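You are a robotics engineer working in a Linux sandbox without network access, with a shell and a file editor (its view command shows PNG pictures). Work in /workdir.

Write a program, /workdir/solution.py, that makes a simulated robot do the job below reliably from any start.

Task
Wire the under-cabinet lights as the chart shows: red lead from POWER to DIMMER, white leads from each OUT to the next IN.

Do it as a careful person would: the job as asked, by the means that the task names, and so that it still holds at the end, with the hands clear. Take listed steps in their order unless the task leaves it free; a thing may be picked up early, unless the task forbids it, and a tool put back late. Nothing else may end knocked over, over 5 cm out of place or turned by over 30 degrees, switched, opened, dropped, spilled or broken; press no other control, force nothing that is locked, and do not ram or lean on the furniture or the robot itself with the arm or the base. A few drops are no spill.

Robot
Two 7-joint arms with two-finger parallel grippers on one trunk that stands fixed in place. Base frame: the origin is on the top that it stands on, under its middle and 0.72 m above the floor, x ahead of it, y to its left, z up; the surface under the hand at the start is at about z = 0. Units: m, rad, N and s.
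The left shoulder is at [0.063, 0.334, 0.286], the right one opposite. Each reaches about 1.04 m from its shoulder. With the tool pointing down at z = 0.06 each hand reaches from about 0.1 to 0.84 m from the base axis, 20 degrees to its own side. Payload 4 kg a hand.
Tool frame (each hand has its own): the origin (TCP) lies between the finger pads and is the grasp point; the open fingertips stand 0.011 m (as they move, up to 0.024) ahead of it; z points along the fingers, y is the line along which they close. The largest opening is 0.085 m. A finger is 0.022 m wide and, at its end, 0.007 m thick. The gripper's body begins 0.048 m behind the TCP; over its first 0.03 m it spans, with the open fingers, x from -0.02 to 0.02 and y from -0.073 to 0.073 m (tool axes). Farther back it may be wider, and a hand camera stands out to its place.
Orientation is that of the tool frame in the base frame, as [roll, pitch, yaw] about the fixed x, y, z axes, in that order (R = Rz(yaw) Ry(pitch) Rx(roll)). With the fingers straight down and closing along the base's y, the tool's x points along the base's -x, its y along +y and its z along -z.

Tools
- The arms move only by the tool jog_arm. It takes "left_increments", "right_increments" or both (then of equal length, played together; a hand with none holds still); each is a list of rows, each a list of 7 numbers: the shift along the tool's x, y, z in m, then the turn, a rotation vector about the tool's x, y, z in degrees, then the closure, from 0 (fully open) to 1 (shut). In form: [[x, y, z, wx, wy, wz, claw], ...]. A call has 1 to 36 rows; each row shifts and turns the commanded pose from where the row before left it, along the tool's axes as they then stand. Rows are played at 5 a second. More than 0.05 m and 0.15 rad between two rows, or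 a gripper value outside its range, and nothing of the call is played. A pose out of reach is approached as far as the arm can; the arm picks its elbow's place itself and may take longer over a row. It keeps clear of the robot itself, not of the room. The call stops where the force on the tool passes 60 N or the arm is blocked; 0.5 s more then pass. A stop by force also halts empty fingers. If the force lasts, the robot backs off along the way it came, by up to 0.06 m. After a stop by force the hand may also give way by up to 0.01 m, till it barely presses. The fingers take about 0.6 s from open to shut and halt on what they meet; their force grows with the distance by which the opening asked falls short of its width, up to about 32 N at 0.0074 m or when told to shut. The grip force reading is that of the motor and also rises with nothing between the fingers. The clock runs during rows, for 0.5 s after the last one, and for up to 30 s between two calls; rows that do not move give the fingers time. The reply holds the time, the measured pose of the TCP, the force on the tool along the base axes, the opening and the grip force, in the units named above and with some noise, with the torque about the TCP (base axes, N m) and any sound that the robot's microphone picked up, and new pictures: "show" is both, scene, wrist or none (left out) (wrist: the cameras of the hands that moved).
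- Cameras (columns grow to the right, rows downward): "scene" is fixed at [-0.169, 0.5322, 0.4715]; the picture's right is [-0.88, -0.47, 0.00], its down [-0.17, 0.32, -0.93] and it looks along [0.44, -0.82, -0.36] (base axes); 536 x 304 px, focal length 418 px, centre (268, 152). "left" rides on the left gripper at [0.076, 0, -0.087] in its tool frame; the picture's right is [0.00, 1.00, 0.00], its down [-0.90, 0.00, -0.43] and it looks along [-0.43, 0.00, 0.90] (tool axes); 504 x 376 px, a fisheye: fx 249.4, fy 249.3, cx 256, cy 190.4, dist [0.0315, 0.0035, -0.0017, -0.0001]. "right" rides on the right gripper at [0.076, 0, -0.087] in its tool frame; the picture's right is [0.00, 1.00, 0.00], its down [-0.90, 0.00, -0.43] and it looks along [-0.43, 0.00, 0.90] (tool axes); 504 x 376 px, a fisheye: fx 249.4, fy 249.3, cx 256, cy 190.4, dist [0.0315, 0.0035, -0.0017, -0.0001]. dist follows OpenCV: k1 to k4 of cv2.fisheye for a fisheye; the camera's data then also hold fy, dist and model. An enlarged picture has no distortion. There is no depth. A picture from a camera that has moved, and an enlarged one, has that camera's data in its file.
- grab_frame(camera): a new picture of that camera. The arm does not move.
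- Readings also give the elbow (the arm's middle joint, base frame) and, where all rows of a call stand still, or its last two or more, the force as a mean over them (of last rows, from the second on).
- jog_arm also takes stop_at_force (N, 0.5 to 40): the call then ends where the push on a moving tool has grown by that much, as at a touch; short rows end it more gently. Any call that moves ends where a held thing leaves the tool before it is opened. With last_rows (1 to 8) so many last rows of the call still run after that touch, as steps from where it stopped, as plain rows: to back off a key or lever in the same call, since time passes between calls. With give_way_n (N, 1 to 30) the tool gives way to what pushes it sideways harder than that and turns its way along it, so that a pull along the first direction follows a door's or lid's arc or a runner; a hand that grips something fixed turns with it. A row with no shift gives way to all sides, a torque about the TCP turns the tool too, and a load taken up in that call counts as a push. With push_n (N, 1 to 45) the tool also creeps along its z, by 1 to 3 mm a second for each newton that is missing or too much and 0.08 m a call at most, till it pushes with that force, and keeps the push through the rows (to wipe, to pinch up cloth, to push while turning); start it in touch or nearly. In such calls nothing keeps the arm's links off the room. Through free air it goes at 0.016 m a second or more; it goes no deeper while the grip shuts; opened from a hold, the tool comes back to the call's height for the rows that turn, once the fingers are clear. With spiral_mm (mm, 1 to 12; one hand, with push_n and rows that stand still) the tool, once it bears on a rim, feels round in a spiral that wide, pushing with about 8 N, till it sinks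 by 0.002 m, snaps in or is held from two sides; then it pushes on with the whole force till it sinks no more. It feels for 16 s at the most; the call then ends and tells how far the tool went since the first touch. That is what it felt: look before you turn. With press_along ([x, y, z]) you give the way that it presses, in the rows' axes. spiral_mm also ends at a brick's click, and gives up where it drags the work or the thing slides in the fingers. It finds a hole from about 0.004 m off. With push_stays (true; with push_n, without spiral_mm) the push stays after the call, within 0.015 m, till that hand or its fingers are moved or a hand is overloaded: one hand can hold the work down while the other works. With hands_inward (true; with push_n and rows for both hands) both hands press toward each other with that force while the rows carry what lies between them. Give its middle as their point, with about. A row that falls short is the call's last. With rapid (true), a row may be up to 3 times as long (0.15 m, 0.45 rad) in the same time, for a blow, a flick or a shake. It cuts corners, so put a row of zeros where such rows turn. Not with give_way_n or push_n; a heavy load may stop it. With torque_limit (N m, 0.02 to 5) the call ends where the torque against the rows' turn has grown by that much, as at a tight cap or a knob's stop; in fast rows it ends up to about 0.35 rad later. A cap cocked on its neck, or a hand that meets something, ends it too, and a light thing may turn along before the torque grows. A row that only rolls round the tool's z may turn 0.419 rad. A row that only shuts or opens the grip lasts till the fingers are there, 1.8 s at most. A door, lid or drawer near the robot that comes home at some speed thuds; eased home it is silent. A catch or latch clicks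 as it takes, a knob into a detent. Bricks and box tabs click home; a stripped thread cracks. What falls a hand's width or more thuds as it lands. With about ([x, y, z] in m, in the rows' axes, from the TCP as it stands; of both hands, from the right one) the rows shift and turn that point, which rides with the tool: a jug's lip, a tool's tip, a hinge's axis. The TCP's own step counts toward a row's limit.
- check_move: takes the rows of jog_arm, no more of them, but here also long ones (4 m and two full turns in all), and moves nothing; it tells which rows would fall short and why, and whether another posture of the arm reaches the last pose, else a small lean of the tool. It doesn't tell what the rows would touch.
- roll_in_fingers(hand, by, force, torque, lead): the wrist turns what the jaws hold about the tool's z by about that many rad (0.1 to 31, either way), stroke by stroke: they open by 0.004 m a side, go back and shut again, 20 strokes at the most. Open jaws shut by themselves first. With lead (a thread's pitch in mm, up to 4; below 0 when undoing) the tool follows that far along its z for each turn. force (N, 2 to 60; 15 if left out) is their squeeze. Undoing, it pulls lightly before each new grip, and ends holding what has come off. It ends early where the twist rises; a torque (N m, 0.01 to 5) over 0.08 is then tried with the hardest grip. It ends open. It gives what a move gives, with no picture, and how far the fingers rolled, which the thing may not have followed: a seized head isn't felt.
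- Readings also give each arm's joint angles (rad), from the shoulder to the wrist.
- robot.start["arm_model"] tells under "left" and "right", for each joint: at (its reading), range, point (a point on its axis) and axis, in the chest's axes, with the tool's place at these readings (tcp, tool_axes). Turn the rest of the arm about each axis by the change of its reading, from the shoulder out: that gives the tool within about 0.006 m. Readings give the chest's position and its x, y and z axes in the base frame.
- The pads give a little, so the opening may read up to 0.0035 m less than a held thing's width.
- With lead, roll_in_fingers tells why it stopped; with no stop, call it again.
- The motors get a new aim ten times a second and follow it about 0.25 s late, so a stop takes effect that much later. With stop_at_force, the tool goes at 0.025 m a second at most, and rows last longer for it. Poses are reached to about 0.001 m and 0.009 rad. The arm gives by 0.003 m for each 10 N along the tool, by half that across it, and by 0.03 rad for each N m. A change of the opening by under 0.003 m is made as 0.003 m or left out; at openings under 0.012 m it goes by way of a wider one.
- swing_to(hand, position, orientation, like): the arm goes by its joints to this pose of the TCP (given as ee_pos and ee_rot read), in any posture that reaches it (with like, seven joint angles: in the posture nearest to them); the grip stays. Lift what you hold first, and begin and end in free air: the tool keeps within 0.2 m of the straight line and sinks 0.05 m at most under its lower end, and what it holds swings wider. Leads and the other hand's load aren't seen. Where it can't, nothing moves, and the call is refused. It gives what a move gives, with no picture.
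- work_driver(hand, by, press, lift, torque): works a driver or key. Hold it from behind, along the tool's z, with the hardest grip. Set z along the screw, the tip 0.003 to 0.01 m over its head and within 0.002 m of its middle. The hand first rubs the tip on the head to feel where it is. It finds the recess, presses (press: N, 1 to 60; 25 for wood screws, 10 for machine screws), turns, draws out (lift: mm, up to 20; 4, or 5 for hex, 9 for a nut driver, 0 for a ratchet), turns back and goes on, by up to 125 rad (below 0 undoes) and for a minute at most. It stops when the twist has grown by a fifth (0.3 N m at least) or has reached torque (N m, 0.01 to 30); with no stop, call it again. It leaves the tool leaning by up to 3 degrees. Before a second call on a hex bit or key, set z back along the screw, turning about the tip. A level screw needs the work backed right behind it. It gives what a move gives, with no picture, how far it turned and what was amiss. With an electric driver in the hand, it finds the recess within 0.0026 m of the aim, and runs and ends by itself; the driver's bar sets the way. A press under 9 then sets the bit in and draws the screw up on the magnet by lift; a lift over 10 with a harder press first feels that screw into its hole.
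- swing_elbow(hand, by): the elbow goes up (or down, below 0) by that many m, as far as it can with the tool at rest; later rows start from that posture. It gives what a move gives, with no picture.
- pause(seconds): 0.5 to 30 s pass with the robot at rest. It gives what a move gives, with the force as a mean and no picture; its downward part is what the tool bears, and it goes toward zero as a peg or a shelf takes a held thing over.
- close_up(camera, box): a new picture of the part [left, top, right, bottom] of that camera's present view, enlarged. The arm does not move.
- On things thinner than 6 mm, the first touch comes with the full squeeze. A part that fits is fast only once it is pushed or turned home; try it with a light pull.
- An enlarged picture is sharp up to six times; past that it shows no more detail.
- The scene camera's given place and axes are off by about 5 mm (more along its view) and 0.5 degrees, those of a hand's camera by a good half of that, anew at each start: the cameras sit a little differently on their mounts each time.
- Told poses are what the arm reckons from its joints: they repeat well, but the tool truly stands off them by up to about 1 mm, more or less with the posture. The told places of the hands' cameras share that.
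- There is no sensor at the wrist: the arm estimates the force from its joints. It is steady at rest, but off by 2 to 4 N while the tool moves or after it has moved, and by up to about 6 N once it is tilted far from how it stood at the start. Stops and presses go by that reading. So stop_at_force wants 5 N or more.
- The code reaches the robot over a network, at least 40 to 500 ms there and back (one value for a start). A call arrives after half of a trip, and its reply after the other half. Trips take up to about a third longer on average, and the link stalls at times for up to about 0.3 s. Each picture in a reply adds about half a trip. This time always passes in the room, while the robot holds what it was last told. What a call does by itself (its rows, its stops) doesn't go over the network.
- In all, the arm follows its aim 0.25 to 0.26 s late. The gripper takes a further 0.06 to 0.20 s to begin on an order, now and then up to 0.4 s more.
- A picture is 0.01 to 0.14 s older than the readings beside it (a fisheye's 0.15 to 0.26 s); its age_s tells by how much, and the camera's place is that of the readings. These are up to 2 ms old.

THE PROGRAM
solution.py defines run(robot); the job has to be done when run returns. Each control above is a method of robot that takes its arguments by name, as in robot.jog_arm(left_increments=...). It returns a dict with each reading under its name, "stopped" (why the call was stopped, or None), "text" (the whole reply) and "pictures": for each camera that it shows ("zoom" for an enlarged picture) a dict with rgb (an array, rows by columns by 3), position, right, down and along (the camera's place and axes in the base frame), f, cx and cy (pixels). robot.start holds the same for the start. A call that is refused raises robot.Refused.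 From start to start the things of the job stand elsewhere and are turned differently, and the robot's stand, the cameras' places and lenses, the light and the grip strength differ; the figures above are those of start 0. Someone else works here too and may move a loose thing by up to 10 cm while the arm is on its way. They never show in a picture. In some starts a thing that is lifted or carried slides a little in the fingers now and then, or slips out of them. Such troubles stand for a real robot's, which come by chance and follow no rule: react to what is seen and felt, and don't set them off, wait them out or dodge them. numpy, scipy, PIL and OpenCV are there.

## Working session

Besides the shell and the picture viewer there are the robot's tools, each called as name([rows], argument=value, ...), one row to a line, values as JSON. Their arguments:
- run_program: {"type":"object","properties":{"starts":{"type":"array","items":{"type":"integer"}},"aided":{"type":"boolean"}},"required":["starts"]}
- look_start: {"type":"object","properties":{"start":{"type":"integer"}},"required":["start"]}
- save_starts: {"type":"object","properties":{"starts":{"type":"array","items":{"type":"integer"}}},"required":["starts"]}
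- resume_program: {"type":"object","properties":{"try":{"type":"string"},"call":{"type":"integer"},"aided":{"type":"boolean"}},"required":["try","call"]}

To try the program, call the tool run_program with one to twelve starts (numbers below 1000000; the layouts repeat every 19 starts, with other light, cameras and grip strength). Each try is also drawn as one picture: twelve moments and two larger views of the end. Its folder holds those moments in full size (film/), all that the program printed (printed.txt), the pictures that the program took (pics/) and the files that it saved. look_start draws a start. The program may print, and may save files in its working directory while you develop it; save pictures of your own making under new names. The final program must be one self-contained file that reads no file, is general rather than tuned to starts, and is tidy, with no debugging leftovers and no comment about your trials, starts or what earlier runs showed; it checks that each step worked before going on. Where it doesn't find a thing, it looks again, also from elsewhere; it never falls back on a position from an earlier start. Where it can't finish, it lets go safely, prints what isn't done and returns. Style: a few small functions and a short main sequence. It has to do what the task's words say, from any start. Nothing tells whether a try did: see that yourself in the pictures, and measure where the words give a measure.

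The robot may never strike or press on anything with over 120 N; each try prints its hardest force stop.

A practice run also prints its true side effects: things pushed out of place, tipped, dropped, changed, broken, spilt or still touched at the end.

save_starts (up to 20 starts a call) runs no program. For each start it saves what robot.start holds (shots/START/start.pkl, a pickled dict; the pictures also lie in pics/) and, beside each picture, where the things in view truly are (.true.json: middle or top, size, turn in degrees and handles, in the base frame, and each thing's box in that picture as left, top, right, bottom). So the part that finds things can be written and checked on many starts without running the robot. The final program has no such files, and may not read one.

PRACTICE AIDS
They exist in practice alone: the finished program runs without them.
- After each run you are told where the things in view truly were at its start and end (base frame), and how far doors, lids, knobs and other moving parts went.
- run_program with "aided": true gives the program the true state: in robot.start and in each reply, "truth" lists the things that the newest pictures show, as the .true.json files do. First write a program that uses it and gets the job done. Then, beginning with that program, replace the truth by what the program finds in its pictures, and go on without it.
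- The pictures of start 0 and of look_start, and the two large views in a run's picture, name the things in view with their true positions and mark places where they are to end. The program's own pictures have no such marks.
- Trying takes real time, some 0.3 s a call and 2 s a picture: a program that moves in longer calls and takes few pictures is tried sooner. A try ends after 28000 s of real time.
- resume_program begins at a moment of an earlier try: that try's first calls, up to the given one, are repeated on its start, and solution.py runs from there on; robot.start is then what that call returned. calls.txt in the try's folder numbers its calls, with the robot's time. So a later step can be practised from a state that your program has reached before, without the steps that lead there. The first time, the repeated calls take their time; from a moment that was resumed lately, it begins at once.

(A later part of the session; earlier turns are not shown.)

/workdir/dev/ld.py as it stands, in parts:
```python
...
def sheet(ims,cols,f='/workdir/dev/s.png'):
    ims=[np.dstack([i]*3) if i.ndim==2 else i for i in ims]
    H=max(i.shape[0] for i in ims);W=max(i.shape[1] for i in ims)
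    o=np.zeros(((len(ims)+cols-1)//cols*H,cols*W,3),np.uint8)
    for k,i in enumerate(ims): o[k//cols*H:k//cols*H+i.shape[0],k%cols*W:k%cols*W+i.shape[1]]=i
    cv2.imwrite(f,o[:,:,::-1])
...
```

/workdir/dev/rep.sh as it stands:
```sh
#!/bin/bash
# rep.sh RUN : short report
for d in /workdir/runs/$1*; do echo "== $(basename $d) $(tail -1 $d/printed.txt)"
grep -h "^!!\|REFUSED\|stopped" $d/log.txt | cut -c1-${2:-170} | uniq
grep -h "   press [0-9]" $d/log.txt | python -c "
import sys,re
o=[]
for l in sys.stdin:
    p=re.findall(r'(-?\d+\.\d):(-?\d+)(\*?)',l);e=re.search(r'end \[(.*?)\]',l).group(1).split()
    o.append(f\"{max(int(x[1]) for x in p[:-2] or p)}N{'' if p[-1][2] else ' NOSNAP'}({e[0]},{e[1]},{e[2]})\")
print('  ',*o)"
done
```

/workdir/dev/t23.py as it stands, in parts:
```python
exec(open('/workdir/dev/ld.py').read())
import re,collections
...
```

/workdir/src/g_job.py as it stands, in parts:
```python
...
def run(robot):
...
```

run_program(starts=[13,18,14,15,16,17])

```text
start 13: the program ran to its end; ended at 255 s after 136 calls; force stops 0; side effects: none; picture: runs/026_start13/film.png
truly, at the start (base frame, m): red lead middle [0.349, -0.372, 0.003]; red plug middle [0.332, -0.241, 0.007], turned -24.0 degrees; red plug middle [0.366, -0.503, 0.007], turned -8.0 degrees; white lead middle [0.267, 0.043, 0.003]; white plug middle [0.237, 0.171, 0.007], turned -8.0 degrees; white plug middle [0.298, -0.085, 0.007], turned -25.0 degrees; white lead middle [0.326, 0.022, 0.003]; white plug middle [0.305, 0.152, 0.007], turned -12.0 degrees; white plug middle [0.348, -0.108, 0.007], turned -29.0 degrees; white lead middle [0.393, -0.355, 0.003]; white plug middle [0.372, -0.225, 0.007], turned -12.0 degrees; white plug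 middle [0.415, -0.485, 0.007], turned -29.0 degrees; wiring chart middle [0.499, 0.006, 0.133], turned -87.0 degrees
truly, at the end (base frame, m): red lead middle [0.044, 0.093, 0.021]; red plug middle [0.124, 0.072, 0.025], turned 82.0 degrees; red plug middle [0.031, 0.127, 0.009], turned 135.0 degrees; white lead middle [0.267, 0.043, 0.003]; white plug middle [0.237, 0.171, 0.007], turned -8.0 degrees; white plug middle [0.298, -0.085, 0.007], turned -25.0 degrees; white lead middle [0.326, 0.022, 0.003]; white plug middle [0.348, -0.108, 0.007], turned -29.0 degrees; white lead middle [0.393, -0.355, 0.003]; white plug middle [0.372, -0.225, 0.007], turned -12.0 degrees; white plug middle [0.415, -0.485, 0.007], turned -29.0 degrees; wiring chart middle [0.499, 0.006, 0.133], turned -87.0 degrees
setback: the plug did not snap in
setback: the plug did not snap in
setback: the loose end of the lead in POWER OUT is not to be seen
setback: the left arm did not get through: None
Traceback (most recent call last):
  File "solution.py", line 1300, in run
    _run(robot)
    ~~~~^^^^^^^
  File "solution.py", line 1155, in run
    worker.park(room.working)
    ~~~~~~~~~~~^^^^^^^^^^^^^^
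  File "solution.py", line 804, in park
    self.move(hand, [np.r_[PARKED[:6], 0.5 * self.joints(hand)[6]]])
    ~~~~~~~~~^^^^^^^^^^^^^^^^^^^^^^^^^^^^^^^^^^^^^^^^^^^^^^^^^^^^^^^
  File "solution.py", line 799, in move
    self.swing(hand, posture)
    ~~~~~~~~~~^^^^^^^^^^^^^^^
  File "solution.py", line 770, in swing
    raise Setback(f"the {hand} arm did not get through: {stopped}")
<run_path>.Setback: the left arm did not get through: stopped (left hand): the arm was blocked (hand on something outside); the commanded pose is now the measured one

END t 254.8 calls 136 plugged 1

start 18: the program ran to its end; ended at 269 s after 140 calls; force stops 0; side effects: undercab red lead is still touched; picture: runs/026_start18/film.png
truly, at the start (base frame, m): red lead middle [0.319, -0.393, 0.003]; red plug middle [0.293, -0.264, 0.007], turned -19.0 degrees; red plug middle [0.346, -0.522, 0.007], turned -3.0 degrees; white lead middle [0.296, -0.062, 0.003]; white plug middle [0.293, 0.07, 0.007], turned -20.0 degrees; white plug middle [0.3, -0.194, 0.007], turned -37.0 degrees; white lead middle [0.368, 0.002, 0.003]; white plug middle [0.404, 0.129, 0.007], turned -37.0 degrees; white plug middle [0.333, -0.125, 0.007], turned -54.0 degrees; white lead middle [0.364, -0.337, 0.003]; white plug middle [0.339, -0.208, 0.007], turned -11.0 degrees; white plug middle [0.389, -0.467, 0.007], turned -28.0 degrees; wiring chart middle [0.501, -0.217, 0.133], turned -84.0 degrees
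truly, at the end (base frame, m): red lead middle [0.062, -0.01, 0.042]; red plug middle [0.127, -0.033, 0.03], turned -168.0 degrees; red plug middle [0.124, 0.058, 0.025], turned 73.0 degrees; white lead middle [0.296, -0.062, 0.003]; white plug middle [0.293, 0.07, 0.007], turned -20.0 degrees; white plug middle [0.3, -0.194, 0.007], turned -37.0 degrees; white lead middle [0.368, 0.002, 0.003]; white plug middle [0.404, 0.129, 0.007], turned -37.0 degrees; white plug middle [0.333, -0.125, 0.007], turned -54.0 degrees; white lead middle [0.364, -0.337, 0.003]; white plug middle [0.339, -0.208, 0.007], turned -11.0 degrees
setback: the plug did not snap in
setback: no hand can take the loose end where it lies
setback: what lies there is not a plug lying flat
setback: no hand can take the loose end where it lies
END t 269.0 calls 140 plugged 1

start 14: the program ran to its end; ended at 502 s after 321 calls; force stops 0; side effects: none; picture: runs/026_start14/film.png
truly, at the start (base frame, m): red lead middle [0.732, 0.019, 0.003]; red plug middle [0.602, 0.043, 0.007], turned 49.0 degrees; red plug middle [0.862, -0.004, 0.007], turned 65.0 degrees; white lead middle [0.378, 0.038, 0.003]; white plug middle [0.247, 0.056, 0.007], turned 60.0 degrees; white plug middle [0.508, 0.021, 0.007], turned 43.0 degrees; white lead middle [0.414, 0.101, 0.003]; white plug middle [0.282, 0.107, 0.007], turned 66.0 degrees; white plug middle [0.545, 0.095, 0.007], turned 49.0 degrees; white lead middle [0.797, 0.059, 0.003]; white plug middle [0.666, 0.069, 0.007], turned 64.0 degrees; white plug middle [0.928, 0.05, 0.007], turned 47.0 degrees; wiring chart middle [0.614, 0.264, 0.133], turned -20.0 degrees
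truly, at the end (base frame, m): red lead middle [0.371, -0.165, 0.013]; red plug middle [0.324, -0.091, 0.025], turned 69.0 degrees; red plug middle [0.41, -0.099, 0.026], turned 86.0 degrees; white lead middle [0.64, -0.19, 0.012]; white plug middle [0.679, -0.123, 0.026], turned -107.0 degrees; white plug middle [0.598, -0.116, 0.025], turned -170.0 degrees; white lead middle [0.506, -0.178, 0.013]; white plug middle [0.544, -0.111, 0.025], turned -68.0 degrees; white plug middle [0.464, -0.104, 0.025], turned -56.0 degrees; white lead middle [0.777, -0.202, 0.014]; white plug middle [0.732, -0.128, 0.025], turned -11.0 degrees; white plug middle [0.813, -0.135, 0.025], turned 172.0 degrees
setback: something is in the way before the socket
setback: the loose end of the lead in 1 OUT is not to be seen
END t 502.2 calls 321 plugged 8

start 15: the program ran to its end; ended at 476 s after 290 calls; force stops 0; side effects: none; picture: runs/026_start15/film.png
truly, at the start (base frame, m): red lead middle [0.67, -0.021, 0.003]; red plug middle [0.543, 0.016, 0.007], turned 43.0 degrees; red plug middle [0.796, -0.059, 0.007], turned 58.0 degrees; white lead middle [0.248, 0.071, 0.003]; white plug middle [0.125, 0.119, 0.007], turned 47.0 degrees; white plug middle [0.371, 0.023, 0.007], turned 30.0 degrees; white lead middle [0.348, 0.092, 0.003]; white plug middle [0.22, 0.122, 0.007], turned 55.0 degrees; white plug middle [0.477, 0.063, 0.007], turned 38.0 degrees; white lead middle [0.702, 0.061, 0.003]; white plug middle [0.571, 0.079, 0.007], turned 60.0 degrees; white plug middle [0.832, 0.043, 0.007], turned 44.0 degrees; wiring chart middle [0.533, 0.25, 0.133], turned -18.0 degrees
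truly, at the end (base frame, m): red lead middle [0.253, -0.161, 0.013]; red plug middle [0.216, -0.083, 0.025], turned -31.0 degrees; red plug middle [0.301, -0.1, 0.025], turned 122.0 degrees; white lead middle [0.655, -0.241, 0.013]; white plug middle [0.698, -0.179, 0.025], turned -33.0 degrees; white plug middle [0.618, -0.163, 0.025], turned -109.0 degrees; white lead middle [0.388, -0.189, 0.013]; white plug middle [0.433, -0.126, 0.025], turned -109.0 degrees; white plug middle [0.354, -0.11, 0.025], turned -157.0 degrees; white lead middle [0.519, -0.215, 0.013]; white plug middle [0.486, -0.137, 0.025], turned -26.0 degrees; white plug middle [0.566, -0.152, 0.025], turned 153.0 degrees
setback: what lies there is not a plug lying flat
END t 476.2 calls 290 plugged 8

start 16: the program ran to its end; ended at 488 s after 235 calls; force stops 0; side effects: none; picture: runs/026_start16/film.png
truly, at the start (base frame, m): red lead middle [0.345, -0.045, 0.003]; red plug middle [0.476, -0.033, 0.007], turned -116.0 degrees; red plug middle [0.214, -0.056, 0.007], turned -100.0 degrees; white lead middle [0.754, -0.034, 0.003]; white plug middle [0.885, -0.031, 0.007], turned -110.0 degrees; white plug middle [0.622, -0.038, 0.007], turned -127.0 degrees; white lead middle [0.729, -0.081, 0.003]; white plug middle [0.861, -0.076, 0.007], turned -109.0 degrees; white plug middle [0.598, -0.087, 0.007], turned -126.0 degrees; white lead middle [0.404, -0.114, 0.003]; white plug middle [0.529, -0.074, 0.007], turned -94.0 degrees; white plug middle [0.278, -0.155, 0.007], turned -111.0 degrees; wiring chart middle [0.704, -0.21, 0.133], turned 180.0 degrees
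truly, at the end (base frame, m): red lead middle [0.761, 0.175, 0.012]; red plug middle [0.722, 0.124, 0.025], turned 1.0 degrees; red plug middle [0.808, 0.126, 0.025], turned -177.0 degrees; white lead middle [0.346, 0.186, 0.013]; white plug middle [0.398, 0.117, 0.025], turned 83.0 degrees; white plug middle [0.317, 0.115, 0.025], turned -155.0 degrees; white lead middle [0.729, -0.081, 0.003]; white plug middle [0.861, -0.076, 0.007], turned -109.0 degrees; white plug middle [0.598, -0.087, 0.007], turned -126.0 degrees; white lead middle [0.481, 0.189, 0.014]; white plug middle [0.452, 0.118, 0.025], turned 116.0 degrees; white plug middle [0.533, 0.12, 0.025], turned -77.0 degrees
setback: the loose end of the lead in DIMMER IN is not to be seen
setback: no white plug is to be seen that a hand can take
setback: no white plug is to be seen that a hand can take
setback: no white plug is to be seen that a hand can take
setback: no white plug is to be seen that a hand can take
END t 487.5 calls 235 plugged 6

start 17: the program ran to its end; ended at 585 s after 318 calls; force stops 0; side effects: none; picture: runs/026_start17/film.png
truly, at the start (base frame, m): red lead middle [0.278, -0.161, 0.003]; red plug middle [0.307, -0.032, 0.007], turned -44.0 degrees; red plug middle [0.248, -0.289, 0.007], turned -28.0 degrees; white lead middle [0.378, 0.246, 0.003]; white plug middle [0.426, 0.369, 0.007], turned -43.0 degrees; white plug middle [0.331, 0.123, 0.007], turned -60.0 degrees; white lead middle [0.423, 0.236, 0.003]; white plug middle [0.464, 0.361, 0.007], turned -40.0 degrees; white plug middle [0.383, 0.11, 0.007], turned -57.0 degrees; white lead middle [0.337, -0.123, 0.003]; white plug middle [0.377, 0.003, 0.007], turned -39.0 degrees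; white plug middle [0.298, -0.249, 0.007], turned -56.0 degrees; wiring chart middle [0.541, -0.027, 0.133], turned -103.0 degrees
truly, at the end (base frame, m): red lead middle [0.162, 0.267, 0.014]; red plug middle [0.221, 0.22, 0.025], turned -45.0 degrees; red plug middle [0.242, 0.303, 0.025], turned 126.0 degrees; white lead middle [0.067, -0.132, 0.016]; white plug middle [0.124, -0.173, 0.025], turned -74.0 degrees; white plug middle [0.143, -0.095, 0.026], turned -8.0 degrees; white lead middle [0.132, 0.129, 0.014]; white plug middle [0.209, 0.168, 0.025], turned 22.0 degrees; white plug middle [0.189, 0.089, 0.025], turned 54.0 degrees; white lead middle [0.096, 0.004, 0.013]; white plug middle [0.157, -0.042, 0.025], turned 95.0 degrees; white plug middle [0.176, 0.036, 0.025], turned 49.0 degrees
setback: no hand can take the loose end where it lies
END t 585.3 calls 318 plugged 8
```

```bash
cd /workdir && dev/rep.sh 026; sed -n '/look_for_tail/,$p' runs/026_start13/log.txt | cut -c1-260 | head -130
```

```text
== 026_start13 END t 254.8 calls 136 plugged 1
87 t156 jog l 3 {'push_n': 9, 'spiral_mm': 5} [0.1326, -0.015, 0.0475] [1.36, 0.56, 0.0, 2.14, -0.02, 0.46, -1.51] [-2.9, -1.3, 2.0] 0.0128 the left tool went since the f
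!! plug_in the plug did not snap in
!! look_for_tail the loose end of the lead in POWER OUT is not to be seen
!! look_for_tail the left arm did not get through: None
136 t255 swing l [0.1094, -0.033, 0.212] [1.06, 0.22, 0.05, 1.41, -0.02, 0.54, -0.09] dq 0.61 [-2.7, -0.2, -1.9] 0.0216 stops so far: 1 | stopped (left hand): the arm was
   25N(-0.6,-1.2,-0.7) 18N NOSNAP(-11.1,1.,0.4) 20N NOSNAP(-8.8,-1.1,2.7) 39N NOSNAP(2.6,-1.1,1.7)
== 026_start14 END t 502.2 calls 321 plugged 8
177 t279 jog r 6 {'stop_at_force': 10} [0.5966, -0.1266, 0.0569] [0.35, 0.87, -0.01, 1.35, 0.02, 0.92, 1.12] [-0.1, -1.1, -1.5] 0.0131 stopped in row 6 (right hand): the 
178 t280 jog r 3 {'stop_at_force': 10} [0.5962, -0.127, 0.0556] [0.35, 0.88, -0.01, 1.34, 0.02, 0.93, 1.11] [-1.4, 0.6, -0.4] 0.0131 stopped in row 3 (right hand): the fo
179 t281 jog r 3 {'stop_at_force': 10} [0.5965, -0.1268, 0.0552] [0.35, 0.88, -0.02, 1.35, 0.02, 0.92, 1.12] [-1.1, 0.4, -1.2] 0.0131 stopped in row 3 (right hand): the f
!! plug_in something is in the way before the socket
!! look_for_tail the loose end of the lead in 1 OUT is not to be seen
   11N(0.1,-0.7,-0.8) 17N(-1.9,-0.7,-0.5) 18N(-0.8,-0.8,0.5) 19N(-0.3,-0.7,-1.) 17N(-0.7,-0.9,-1.1) 25N(0.1,-0.7,-3.1) 19N(-0.3,-0.5,-0.2) 19N(-0.7,-0.,-0.9)
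== 026_start15 END t 476.2 calls 290 plugged 8
!! measure_plug what lies there is not a plug lying flat
!! take what lies there is not a plug lying flat
   19N(-0.6,-0.6,-0.8) 18N(-0.3,-0.7,-1.) 16N(-0.7,-0.7,-1.1) 22N(0.3,-0.9,-1.1) 17N(-0.2,-0.8,-1.) 9N(-0.,-0.7,-1.1) 10N(0.9,-1.2,-1.4) 16N(0.8,-1.1,-0.8)
== 026_start16 END t 487.5 calls 235 plugged 6
!! look_for_tail the loose end of the lead in DIMMER IN is not to be seen
   12N(0.7,0.9,-1.4) 13N(1.1,0.6,-1.4) 20N(-1.3,1.2,-0.9) 11N(-0.1,1.2,-0.9) 18N(-1.6,1.1,-0.9) 17N(-1.3,0.8,-0.8)
== 026_start17 END t 585.3 calls 318 plugged 8
87 t180 jog r 6 {'stop_at_force': 10} [0.2307, 0.3066, 0.0437] [1.31, 1.09, 0.02, 0.89, -0.01, 1.16, -1.54] [0.4, -2.7, -2.3] 0.0127 stopped in row 6 (right hand): the fo
   13N(-1.3,-1.2,-0.8) 12N(-2.,-1.,-0.8) 11N(-0.6,-1.,-0.8) 13N(-1.2,-1.,-1.2) 10N(0.5,-0.8,-1.1) 17N(-1.3,-0.8,-1.) 20N(-0.9,-0.2,-1.1) 24N(-0.7,-0.6,-0.2)
== 026_start18 END t 269.0 calls 140 plugged 1
!! plug_in the plug did not snap in
!! measure_plug what lies there is not a plug lying flat
!! take what lies there is not a plug lying flat
   15N(-1.2,-0.6,-1.1) 12N NOSNAP(-8.1,-0.7,2.2) 24N NOSNAP(-8.4,-0.6,2.4)
>> look_for_tail red POWER OUT 0
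66 t121 swing l [0.1001, -0.0183, 0.1972] [1.29, 0.14, 0.0, 2.14, -0.29, 0.73, 1.11] dq 0.04 [-0.2, 0.6, 1.1] 0.022 
68 grab_frame left
<< look_for_tail (u0.0710 v-0.1570 z0.0066 h-15) cpu 0.7
69 t127 swing l [0.0173, -0.1308, 0.0949] [1.66, 0.62, 0.0, 1.75, 0.0, 0.77, -0.0] dq 0.02 [-0.5, -0.2, 3.9] 0.022 
>> take [0.5 left DIMMER IN side1 lean0 roll0 plug(u0.0710 v-0.1570 z0.0066 h-15)] red
70 t128 jog l 2 {} [0.0174, -0.1306, 0.0947] [1.67, 0.61, 0.02, 1.76, -0.01, 0.77, 0.02] [-0.7, -0.2, 4.0] 0.032 
>> measure_plug left red
72 grab_frame left
73 close_up left
   fit plug 0.7 [0.0, -0.5, 0.0, 0.6, 0.0, 16.7]
<< measure_plug (u0.0679 v-0.1545 z0.0066 h-14) cpu 0.1
74 t131 jog l 3 {} [0.0183, -0.1272, 0.0403] [1.67, 0.71, 0.01, 1.8, -0.02, 0.64, 0.0] [-1.0, -0.3, 4.1] 0.032 
75 t133 jog l 4 {'stop_at_force': 10} [0.0186, -0.1273, 0.0254] [1.67, 0.74, 0.01, 1.8, -0.01, 0.6, 0.0] [-1.6, -0.4, 2.4] 0.032 
76 t134 jog l 2 {} [0.0188, -0.1273, 0.0253] [1.67, 0.74, 0.02, 1.81, -0.01, 0.59, -0.01] [-1.8, -0.5, 3.1] 0.0128 
77 close_up left
78 t136 jog l 3 {} [0.0193, -0.1266, 0.0855] [1.66, 0.62, 0.0, 1.78, -0.01, 0.74, 0.0] [-1.9, -0.4, 1.2] 0.0128 
<< take [-0.0019  0.      0.0188 -3.135  -0.002  -0.0031] cpu 0.2
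79 t141 swing l [0.1527, -0.0096, 0.1042] [1.31, 0.42, 0.0, 2.11, 0.0, 0.61, -1.47] dq 0.01 [-1.7, -2.3, 1.8] 0.0128 
>> plug_in [0.5 left DIMMER IN side1 lean0 roll0 plug(u0.0710 v-0.1570 z0.0066 h-15)]
81 close_up left
82 t143 jog l 2 {} [0.1295, -0.0147, 0.0722] [1.38, 0.5, 0.01, 2.13, -0.0, 0.52, -1.53] [-0.4, -1.0, 3.3] 0.0128 
83 t145 jog l 6 {'stop_at_force': 10} [0.1305, -0.0143, 0.0451] [1.38, 0.56, 0.01, 2.15, -0.01, 0.43, -1.53] [-1.8, -1.5, 4.4] 0.0128 
84 t146 jog l 1 {} [0.1297, -0.0131, 0.0451] [1.38, 0.56, 0.01, 2.16, -0.01, 0.43, -1.53] [-1.1, -1.0, 1.8] 0.0128 
   press from [-11.1   1.    0.4   2.    0.    1.1]
   press 86 -11.1:18 -11.1:2 end [-11.1   1.    0.4   2.    0.    1.1] [-1.8 -1.4  2.5]
87 t156 jog l 3 {'push_n': 9, 'spiral_mm': 5} [0.1326, -0.015, 0.0475] [1.36, 0.56, 0.0, 2.14, -0.02, 0.46, -1.51] [-2.9, -1.3, 2.0] 0.0128 the left tool went since the first touch: [0.0031, -0.002, 0.0023] | stopped in row 3 (left hand): it sank and bears aga
88 t157 jog l 1 {} [0.1324, -0.0149, 0.0474] [1.37, 0.56, 0.01, 2.15, -0.01, 0.45, -1.52] [-2.8, -0.8, 1.6] 0.0128 
   press from [-8.8 -1.2  2.7  5.   2.  -0.9]
   press 90 -8.8:20 -8.8:3 end [-8.8 -1.1  2.7 -1.  -0.  -0.9] [-2.9 -1.1  1.7]
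!! plug_in the plug did not snap in
>> give_back [0.5 left DIMMER IN side1 lean0 roll0 plug(u0.0710 v-0.1570 z0.0066 h-15)]
91 t162 jog l 3 {} [0.1276, -0.0156, 0.0471] [1.39, 0.56, 0.02, 2.15, -0.02, 0.44, -1.53] [0.2, -1.7, 2.0] 0.0128 
>> let_go left
92 t163 jog l 2 {} [0.1276, -0.0155, 0.047] [1.39, 0.56, 0.01, 2.15, -0.02, 0.44, -1.53] [0.3, -1.6, 2.1] 0.022 
93 t165 jog l 4 {} [0.1273, -0.0156, 0.1176] [1.39, 0.39, 0.02, 2.09, -0.01, 0.67, -1.53] [-2.4, -1.7, 1.6] 0.022 
<< let_go None cpu 0.0
<< give_back None cpu 0.0
>> look_for_tail red POWER OUT 1
94 t168 swing l [0.0692, -0.0632, 0.2049] [1.54, 0.31, 0.0, 1.84, -0.0, 0.99, -2.5] dq 0.01 [0.8, 0.0, 0.7] 0.022 
96 grab_frame left
<< look_for_tail (u-0.0270 v-0.0220 z0.0066 h105) cpu 0.7
97 t178 swing l [0.2252, -0.2302, 0.2182] [1.76, 0.45, 0.43, 1.98, 1.24, 0.13, -0.24] dq 0.02 [0.8, -1.2, 1.8] 0.022 
98 t185 swing l [0.1318, -0.0137, 0.0949] [1.98, 0.58, 0.85, 2.12, 2.48, -0.73, 2.03] dq 0.06 [-0.6, -1.2, 1.5] 0.022 
>> take [2.0 left DIMMER IN side1 lean0 roll0 plug(u-0.0270 v-0.0220 z0.0066 h105)] red
99 t186 jog l 2 {} [0.1318, -0.0138, 0.0949] [1.95, 0.53, 0.8, 2.14, 2.54, -0.7, 1.98] [-0.5, -1.3, 1.5] 0.032 
>> measure_plug left red
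101 grab_frame left
102 close_up left
   fit plug 0.51 [-2.2, -1.4, 0.0, 0.1, -0.0, 14.1]
<< measure_plug (u-0.0261 v-0.0257 z0.0066 h106) cpu 0.1
103 t190 jog l 4 {} [0.1279, -0.0162, 0.0405] [1.86, 0.65, 0.67, 2.17, 2.36, -0.57, 2.09] [-1.3, -0.9, 3.1] 0.032 
104 t191 jog l 4 {'stop_at_force': 10} [0.1279, -0.0155, 0.0255] [1.82, 0.68, 0.62, 2.18, 2.32, -0.52, 2.13] [-0.3, -1.8, 2.8] 0.032 
105 t192 jog l 2 {} [0.128, -0.0154, 0.0253] [1.82, 0.68, 0.62, 2.18, 2.31, -0.52, 2.14] [-0.4, -2.1, 2.8] 0.0132 
106 close_up left
107 t194 jog l 3 {} [0.1278, -0.016, 0.0855] [1.95, 0.55, 0.78, 2.15, 2.51, -0.67, 1.97] [0.2, -1.5, 1.4] 0.0132 
<< take [-0.0018  0.      0.0188 -3.139  -0.0071  0.    ] cpu 0.1
108 t199 swing l [0.1588, -0.0488, 0.1355] [1.61, 0.29, 0.43, 2.4, 1.62, -0.21, 1.33] dq 0.07 [-1.1, -2.2, 2.0] 0.0132 
109 t200 swing l [0.1756, -0.0475, 0.1336] [1.57, 0.29, 0.38, 2.41, 1.42, -0.13, 1.0] dq 0.07 [-3.2, 1.6, -1.4] 0.0132 
110 t203 swing l [0.1893, -0.0503, 0.1176] [1.56, 0.35, 0.33, 2.37, 1.15, -0.06, 0.39] dq 0.1 [-6.1, 8.1, -3.2] 0.0128 
111 t210 swing l [0.1527, -0.0104, 0.104] [1.31, 0.42, 0.0, 2.11, 0.0, 0.61, -1.47] dq 0.03 [1.1, -1.7, 2.5] 0.0132 
>> plug_in [2.0 left DIMMER IN side1 lean0 roll0 plug(u-0.0270 v-0.0220 z0.0066 h105)]
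113 close_up left
114 t212 jog l 2 {} [0.1298, -0.0134, 0.0731] [1.4, 0.49, 0.03, 2.14, -0.02, 0.52, -1.52] [-0.5, 0.2, 1.9] 0.0128 
115 t214 jog l 6 {'stop_at_force': 10} [0.1301, -0.0134, 0.0447] [1.38, 0.56, 0.02, 2.16, -0.04, 0.42, -1.5] [-0.5, -1.4, 4.6] 0.0128 
116 t215 jog l 1 {} [0.1301, -0.015, 0.0449] [1.39, 0.56, 0.03, 2.17, -0.03, 0.41, -1.51] [0.3, -1.0, 3.3] 0.0128 
   press from [-11.1  -1.2   0.2  -8.2  -0.   -0.1]
   press 127 -7.1:12 -7.0:18 -7.0:24 -6.9:30 -6.8:35 -4.7:37 -1.9:37 0.6:38 2.6:39 2.7:44 2.6:5 end [ 2.6 -1.1  1.7 -4.2 -3.   1.9] [-4.7 -0.6  5.1]
!! plug_in the plug did not snap in
>> give_back [2.0 left DIMMER IN side1 lean0 roll0 plug(u-0.0270 v-0.0220 z0.0066 h105)]
128 t229 jog l 3 {} [0.1378, -0.0127, 0.0446] [1.35, 0.56, 0.01, 2.16, -0.0, 0.42, -1.52] [0.3, -1.6, 3.3] 0.0128 
>> let_go left
129 t231 jog l 2 {} [0.1378, -0.0123, 0.0446] [1.35, 0.56, 0.01, 2.16, -0.0, 0.42, -1.52] [-0.5, 0.9, 2.2] 0.0212 
130 t233 jog l 4 {} [0.1372, -0.0126, 0.1144] [1.36, 0.39, 0.01, 2.1, -0.0, 0.65, -1.52] [-1.1, -0.7, -0.1] 0.0212 
<< let_go None cpu 0.0
<< give_back None cpu 0.0
>> look_for_tail red POWER OUT 2
131 t239 swing l [0.1323, -0.0237, 0.1461] [1.29, 0.37, 0.01, 1.98, -0.15, 0.83, 0.2] dq 0.04 [-2.5, 8.4, -7.0] 0.0212 
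132 t245 swing l [0.1204, -0.0391, 0.184] [1.22, 0.34, 0.0, 1.86, -0.29, 1.0, 1.92] dq 0.08 [-1.7, 16.5, -20.0] 0.0204 
134 grab_frame left
!! look_for_tail the loose end of the lead in POWER OUT is not to be seen
>> look_for_tail red POWER OUT 3
135 t253 swing l [0.0726, -0.0412, 0.1876] [1.55, 0.31, 0.0, 1.84, -0.0, 0.99, -0.14] dq 0.07 [5.1, 22.6, -24.7] 0.0228 
!! look_for_tail the left arm did not get through: None
136 t255 swing l [0.1094, -0.033, 0.212] [1.06, 0.22, 0.05, 1.41, -0.02, 0.54, -0.09] dq 0.61 [-2.7, -0.2, -1.9] 0.0216 stops so far: 1 | stopped (left hand): the arm was blocked (hand on something outside); the commanded pose is now the measured one
```

View /workdir/runs/026_start13/film.png

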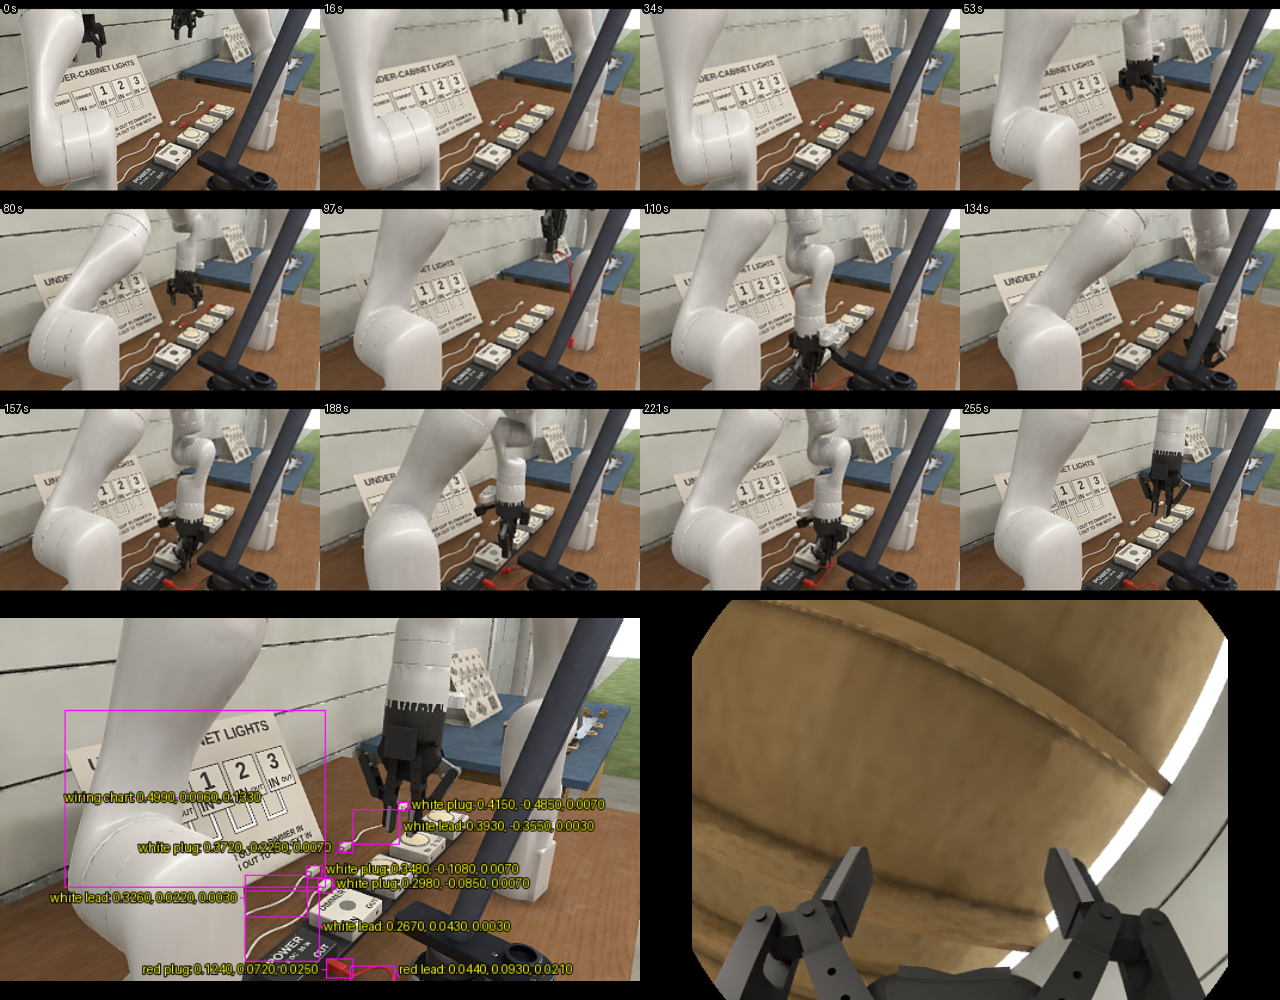

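```bash
cd /workdir && cat > dev/sv.py <<'EOF'
# sv.py RUN n n n ... : sheet of the pictures with these call numbers
exec(open('/workdir/dev/ld.py').read())
ims=[]
args=sys.argv[1:];run=None
for a in args:
    if '_' in a: run=a;continue
    d=pickle.load(open(f'/workdir/runs/{run}/v{int(a):03d}.pkl','rb'))
    im=np.ascontiguousarray(d['p']['rgb']).copy()
    k=420/max(im.shape[:2]) if d['p'].get('model')!='fisheye' else 420/504
    im=cv2.resize(im,None,fx=k,fy=k,interpolation=cv2.INTER_AREA)
    cv2.putText(im,f"{run[4:]}:{a} {d['step'][-1] if d['step'] else ''}",(5,18),0,0.55,(255,255,0),2);ims.append(im)
sheet(ims,min(4,len(ims)))
EOF
python dev/sv.py 026_start13 68 73 77 81 96 102 106 113 134; sed -n '/look_for_tail/,$p' runs/026_start18/log.txt | cut -c1-230 | head -70
```

```text
>> look_for_tail red POWER OUT 0
82 t151 swing r [0.055, -0.0738, 0.2046] [1.58, 0.02, -0.0, 2.21, -0.01, 0.91, -1.47] dq 0.08 [0.1, 0.7, 0.5] 0.0221 
84 grab_frame right
<< look_for_tail (u0.0760 v-0.1370 z0.0065 h0) cpu 0.7
85 t155 swing r [0.3489, 0.1755, 0.5173] [1.0, 0.02, -0.05, 1.64, -0.0, 0.48, -1.22] dq 0.17 [0.7, 0.8, -0.5] 0.0221 
86 t157 swing r [0.5419, -0.0498, 0.9925] [0.5, 0.01, -0.02, 1.07, -0.0, 0.04, -0.98] dq 0.33 [1.7, 1.3, -1.8] 0.0221 
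87 t160 swing r [0.2408, -0.3289, 1.2909] [0.0, 0.0, 0.0, 0.5, 0.0, -0.4, -0.73] dq 0.52 [4.9, -0.5, -1.0] 0.0221 
88 t162 swing l [0.6181, 0.0184, 0.9783] [0.56, 0.2, 0.07, 0.91, 0.03, -0.01, -0.55] dq 0.15 [-0.1, 6.7, 6.5] 0.0852 
89 t164 swing l [0.4591, -0.2901, 0.4726] [1.05, 0.39, 0.05, 1.33, 0.04, 0.38, -0.39] dq 0.02 [-0.6, 4.0, 3.7] 0.0852 
90 t167 swing l [0.1081, -0.1391, 0.1122] [1.54, 0.59, 0.04, 1.74, 0.06, 0.78, -0.24] dq 0.04 [-0.3, 0.5, 0.3] 0.0852 
91 t168 swing l [0.0214, -0.143, 0.0941] [1.65, 0.64, 0.0, 1.71, 0.0, 0.79, -0.19] dq 0.02 [0.5, 0.5, 0.2] 0.0852 
>> take [0.9 left DIMMER IN side1 lean0 roll0 plug(u0.0760 v-0.1370 z0.0065 h0)] red
92 t169 jog l 2 {} [0.0223, -0.1424, 0.0953] [1.63, 0.64, -0.02, 1.71, 0.02, 0.8, -0.21] [-0.3, 1.0, 0.0] 0.0329 
>> measure_plug left red
94 grab_frame left
95 close_up left
   fit plug 0.85 [-1.4, -1.5, 0.0, -0.3, 0.2, -46.5]
<< measure_plug (u0.0726 v-0.1355 z0.0065 h-3) cpu 0.1
96 t172 jog l 4 {} [0.0243, -0.1395, 0.0399] [1.62, 0.73, -0.04, 1.76, 0.04, 0.65, -0.18] [0.0, 0.8, 0.5] 0.0329 
97 t173 jog l 4 {'stop_at_force': 10} [0.0238, -0.1382, 0.0248] [1.62, 0.76, -0.04, 1.77, 0.04, 0.61, -0.18] [-1.0, 0.5, 0.3] 0.0329 
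98 t175 jog l 2 {} [0.0237, -0.1383, 0.025] [1.63, 0.76, -0.03, 1.78, 0.04, 0.6, -0.19] [-0.7, 0.2, 0.8] 0.0132 
99 close_up left
100 t176 jog l 3 {} [0.0235, -0.1388, 0.0859] [1.61, 0.65, -0.05, 1.73, 0.04, 0.77, -0.18] [-1.2, 0.6, -0.6] 0.0127 
<< take [-0.0025  0.      0.0185 -3.136  -0.0063 -0.0078] cpu 0.2
101 t180 swing l [0.1438, -0.0263, 0.1048] [1.34, 0.44, 0.0, 2.06, 0.0, 0.64, -1.45] dq 0.01 [-1.5, 0.1, 0.2] 0.0132 
>> plug_in [0.9 left DIMMER IN side1 lean0 roll0 plug(u0.0760 v-0.1370 z0.0065 h0)]
103 close_up left
104 t182 jog l 2 {} [0.1218, -0.029, 0.0716] [1.41, 0.51, 0.01, 2.1, 0.0, 0.53, -1.52] [0.0, 0.8, 1.7] 0.0132 
105 t184 jog l 6 {'stop_at_force': 10} [0.1216, -0.03, 0.0453] [1.41, 0.58, 0.01, 2.12, -0.0, 0.45, -1.52] [0.0, 0.4, 0.7] 0.0132 
106 t185 jog l 1 {} [0.121, -0.029, 0.0441] [1.41, 0.58, 0.01, 2.11, -0.01, 0.46, -1.51] [-0.7, 0.7, 0.9] 0.0132 
   press from [-11.2   0.4  -0.4   5.    5.    0.7]
   press 109 -8.0:12 -8.0:16 -8.1:2 end [-8.1 -0.7  2.2  1.   2.   0.7] [-2.  -0.5  3.2]
110 t206 jog l 3 {'push_n': 9, 'spiral_mm': 5} [0.1248, -0.0295, 0.048] [1.33, 0.57, -0.04, 2.11, -0.05, 0.46, -1.43] [-8.1, -2.7, -2.9] 0.0127 the left tool went since the first touch: [0.0005, 0.0001, 0.0011]
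111 t207 jog l 1 {} [0.1238, -0.0296, 0.0469] [1.42, 0.57, 0.02, 2.12, -0.01, 0.46, -1.5] [-7.0, -2.5, -3.1] 0.0127 
   press from [-8.4 -0.7  2.4 -2.  -2.  -2.3]
   press 113 -8.4:24 -8.4:7 end [-8.4 -0.6  2.4 -4.  -2.  -4.4] [-7.2 -1.9 -3.2]
!! plug_in the plug did not snap in
>> give_back [0.9 left DIMMER IN side1 lean0 roll0 plug(u0.0760 v-0.1370 z0.0065 h0)]
114 t211 jog l 2 {} [0.1236, -0.0297, 0.0467] [1.43, 0.57, 0.04, 2.12, -0.01, 0.45, -1.52] [1.9, -1.3, -3.5] 0.0127 
>> let_go left
115 t213 jog l 2 {} [0.1236, -0.0297, 0.0467] [1.44, 0.57, 0.04, 2.12, -0.01, 0.45, -1.52] [-0.3, 2.1, 0.1] 0.0221 
116 t214 jog l 4 {} [0.1204, -0.0292, 0.1188] [1.45, 0.4, 0.05, 2.06, -0.0, 0.68, -1.52] [1.1, 0.9, -0.1] 0.0221 
<< let_go None cpu 0.0
<< give_back None cpu 0.0
>> look_for_tail red POWER OUT 1
117 t220 swing l [0.1038, -0.0364, 0.1524] [1.32, 0.39, -0.19, 1.94, 0.09, 0.88, 0.2] dq 0.05 [0.3, 1.2, -0.5] 0.0221 
118 t226 swing l [0.0969, -0.0422, 0.196] [1.18, 0.37, -0.42, 1.82, 0.19, 1.08, 1.92] dq 0.01 [0.8, 1.2, 0.6] 0.0221 
119 t228 swing l [0.0607, -0.0749, 0.204] [1.2, 0.37, -0.5, 1.8, 0.21, 1.01, 2.42] dq 0.04 [0.4, 0.7, -0.4] 0.0221 
121 grab_frame left
<< look_for_tail (u-0.0200 v-0.0090 z0.0065 h98) cpu 0.8
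>> look_for_tail red POWER OUT 2
122 t232 swing l [0.1116, -0.0668, 0.1975] [1.26, 0.37, 0.0, 1.82, -0.28, 1.02, 1.93] dq 0.06 [-1.5, 0.5, 0.4] 0.0221 
124 grab_frame left
<< look_for_tail (u-0.0240 v-0.0250 z0.0065 h90) cpu 0.7
125 t237 swing l [0.3278, -0.1539, 0.1989] [1.3, 0.42, 0.09, 1.89, 0.68, 0.42, 2.06] dq 0.04 [0.7, 4.4, 1.9] 0.0221 
126 t241 swing l [0.2504, -0.232, 0.1898] [1.39, 0.47, 0.24, 1.96, 1.62, -0.17, 2.2] dq 0.02 [-1.1, 1.7, 2.5] 0.0221 
127 t244 swing l [0.1372, -0.0308, 0.0949] [1.48, 0.53, 0.39, 2.04, 2.56, -0.77, 2.35] dq 0.06 [-0.2, -0.7, 0.1] 0.0221 
>> take [2.0 left DIMMER IN side1 lean12 roll0 plug(u-0.0240 v-0.0250 z0.0065 h90)] red
128 t245 jog l 2 {} [0.1372, -0.0308, 0.0948] [1.43, 0.51, 0.33, 2.04, 2.6, -0.76, 2.32] [-0.3, -0.7, 0.1] 0.0319 
>> measure_plug left red
130 grab_frame left
131 close_up left
   fit plug 0.36 [-0.0, 0.1, 0.0, -0.3, -0.1, 137.4]
!! measure_plug what lies there is not a plug lying flat
!! take what lies there is not a plug lying flat
>> give_back [2.0 left DIMMER IN side1 lean12 roll0 plug(u-0.0240 v-0.0250 z0.0065 h90)]
>> let_go left
132 t248 jog l 2 {} [0.1372, -0.0308, 0.0948] [1.43, 0.51, 0.33, 2.04, 2.6, -0.76, 2.32] [-0.4, -0.7, 0.1] 0.0221 
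133 t249 jog l 4 {} [0.1516, -0.0288, 0.1638] [1.47, 0.38, 0.42, 1.95, 2.71, -0.96, 2.23] [-0.1, 1.2, -1.0] 0.0221 
<< let_go None cpu 0.0
```

View /workdir/dev/s.png

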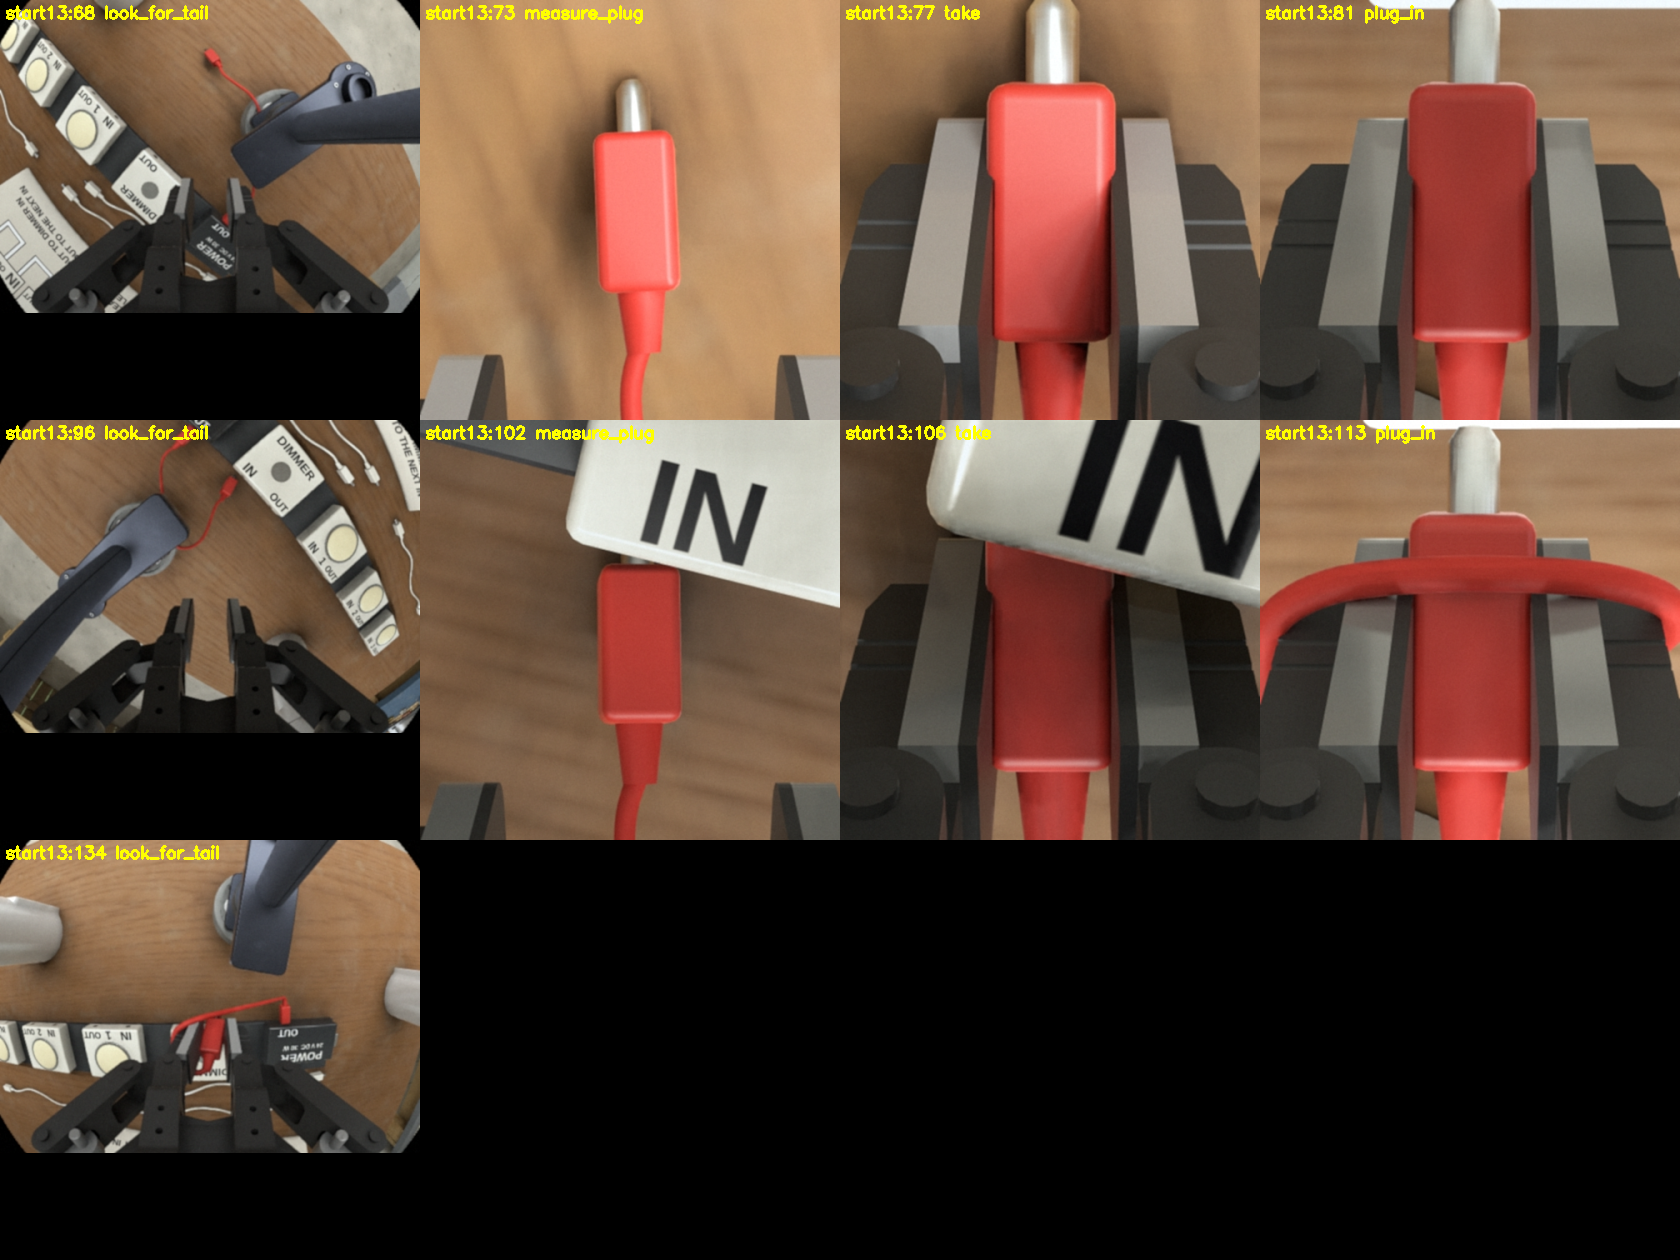

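```bash
cd /workdir && cat > dev/t24.py <<'EOF'
# sheet of (measure, take) zoom pairs
exec(open('/workdir/dev/ld.py').read())
ims=[]
for run in sys.argv[1:]:
    for f in sorted(glob.glob(f'/workdir/runs/{run}/v*.pkl')):
        d=pickle.load(open(f,'rb'))
        if d['p'].get('model')!='fisheye' and d['step'][-1] in('measure_plug','take'):
            im=np.ascontiguousarray(d['p']['rgb']);k=300/im.shape[0];im=cv2.resize(im,None,fx=k,fy=k,interpolation=cv2.INTER_AREA)
            im=np.ascontiguousarray(im[:,75:225])
            cv2.putText(im,f"{run[9:]}:{f[-7:-4]}",(2,14),0,0.5,(255,255,0),2);ims.append(im)
print(len(ims),d['p']['rgb'].shape)
sheet(ims,12)
EOF
python dev/t24.py 026_start13 026_start18 020_start4 026_start17 026_start15
```

```text
48 (504, 504, 3)
```

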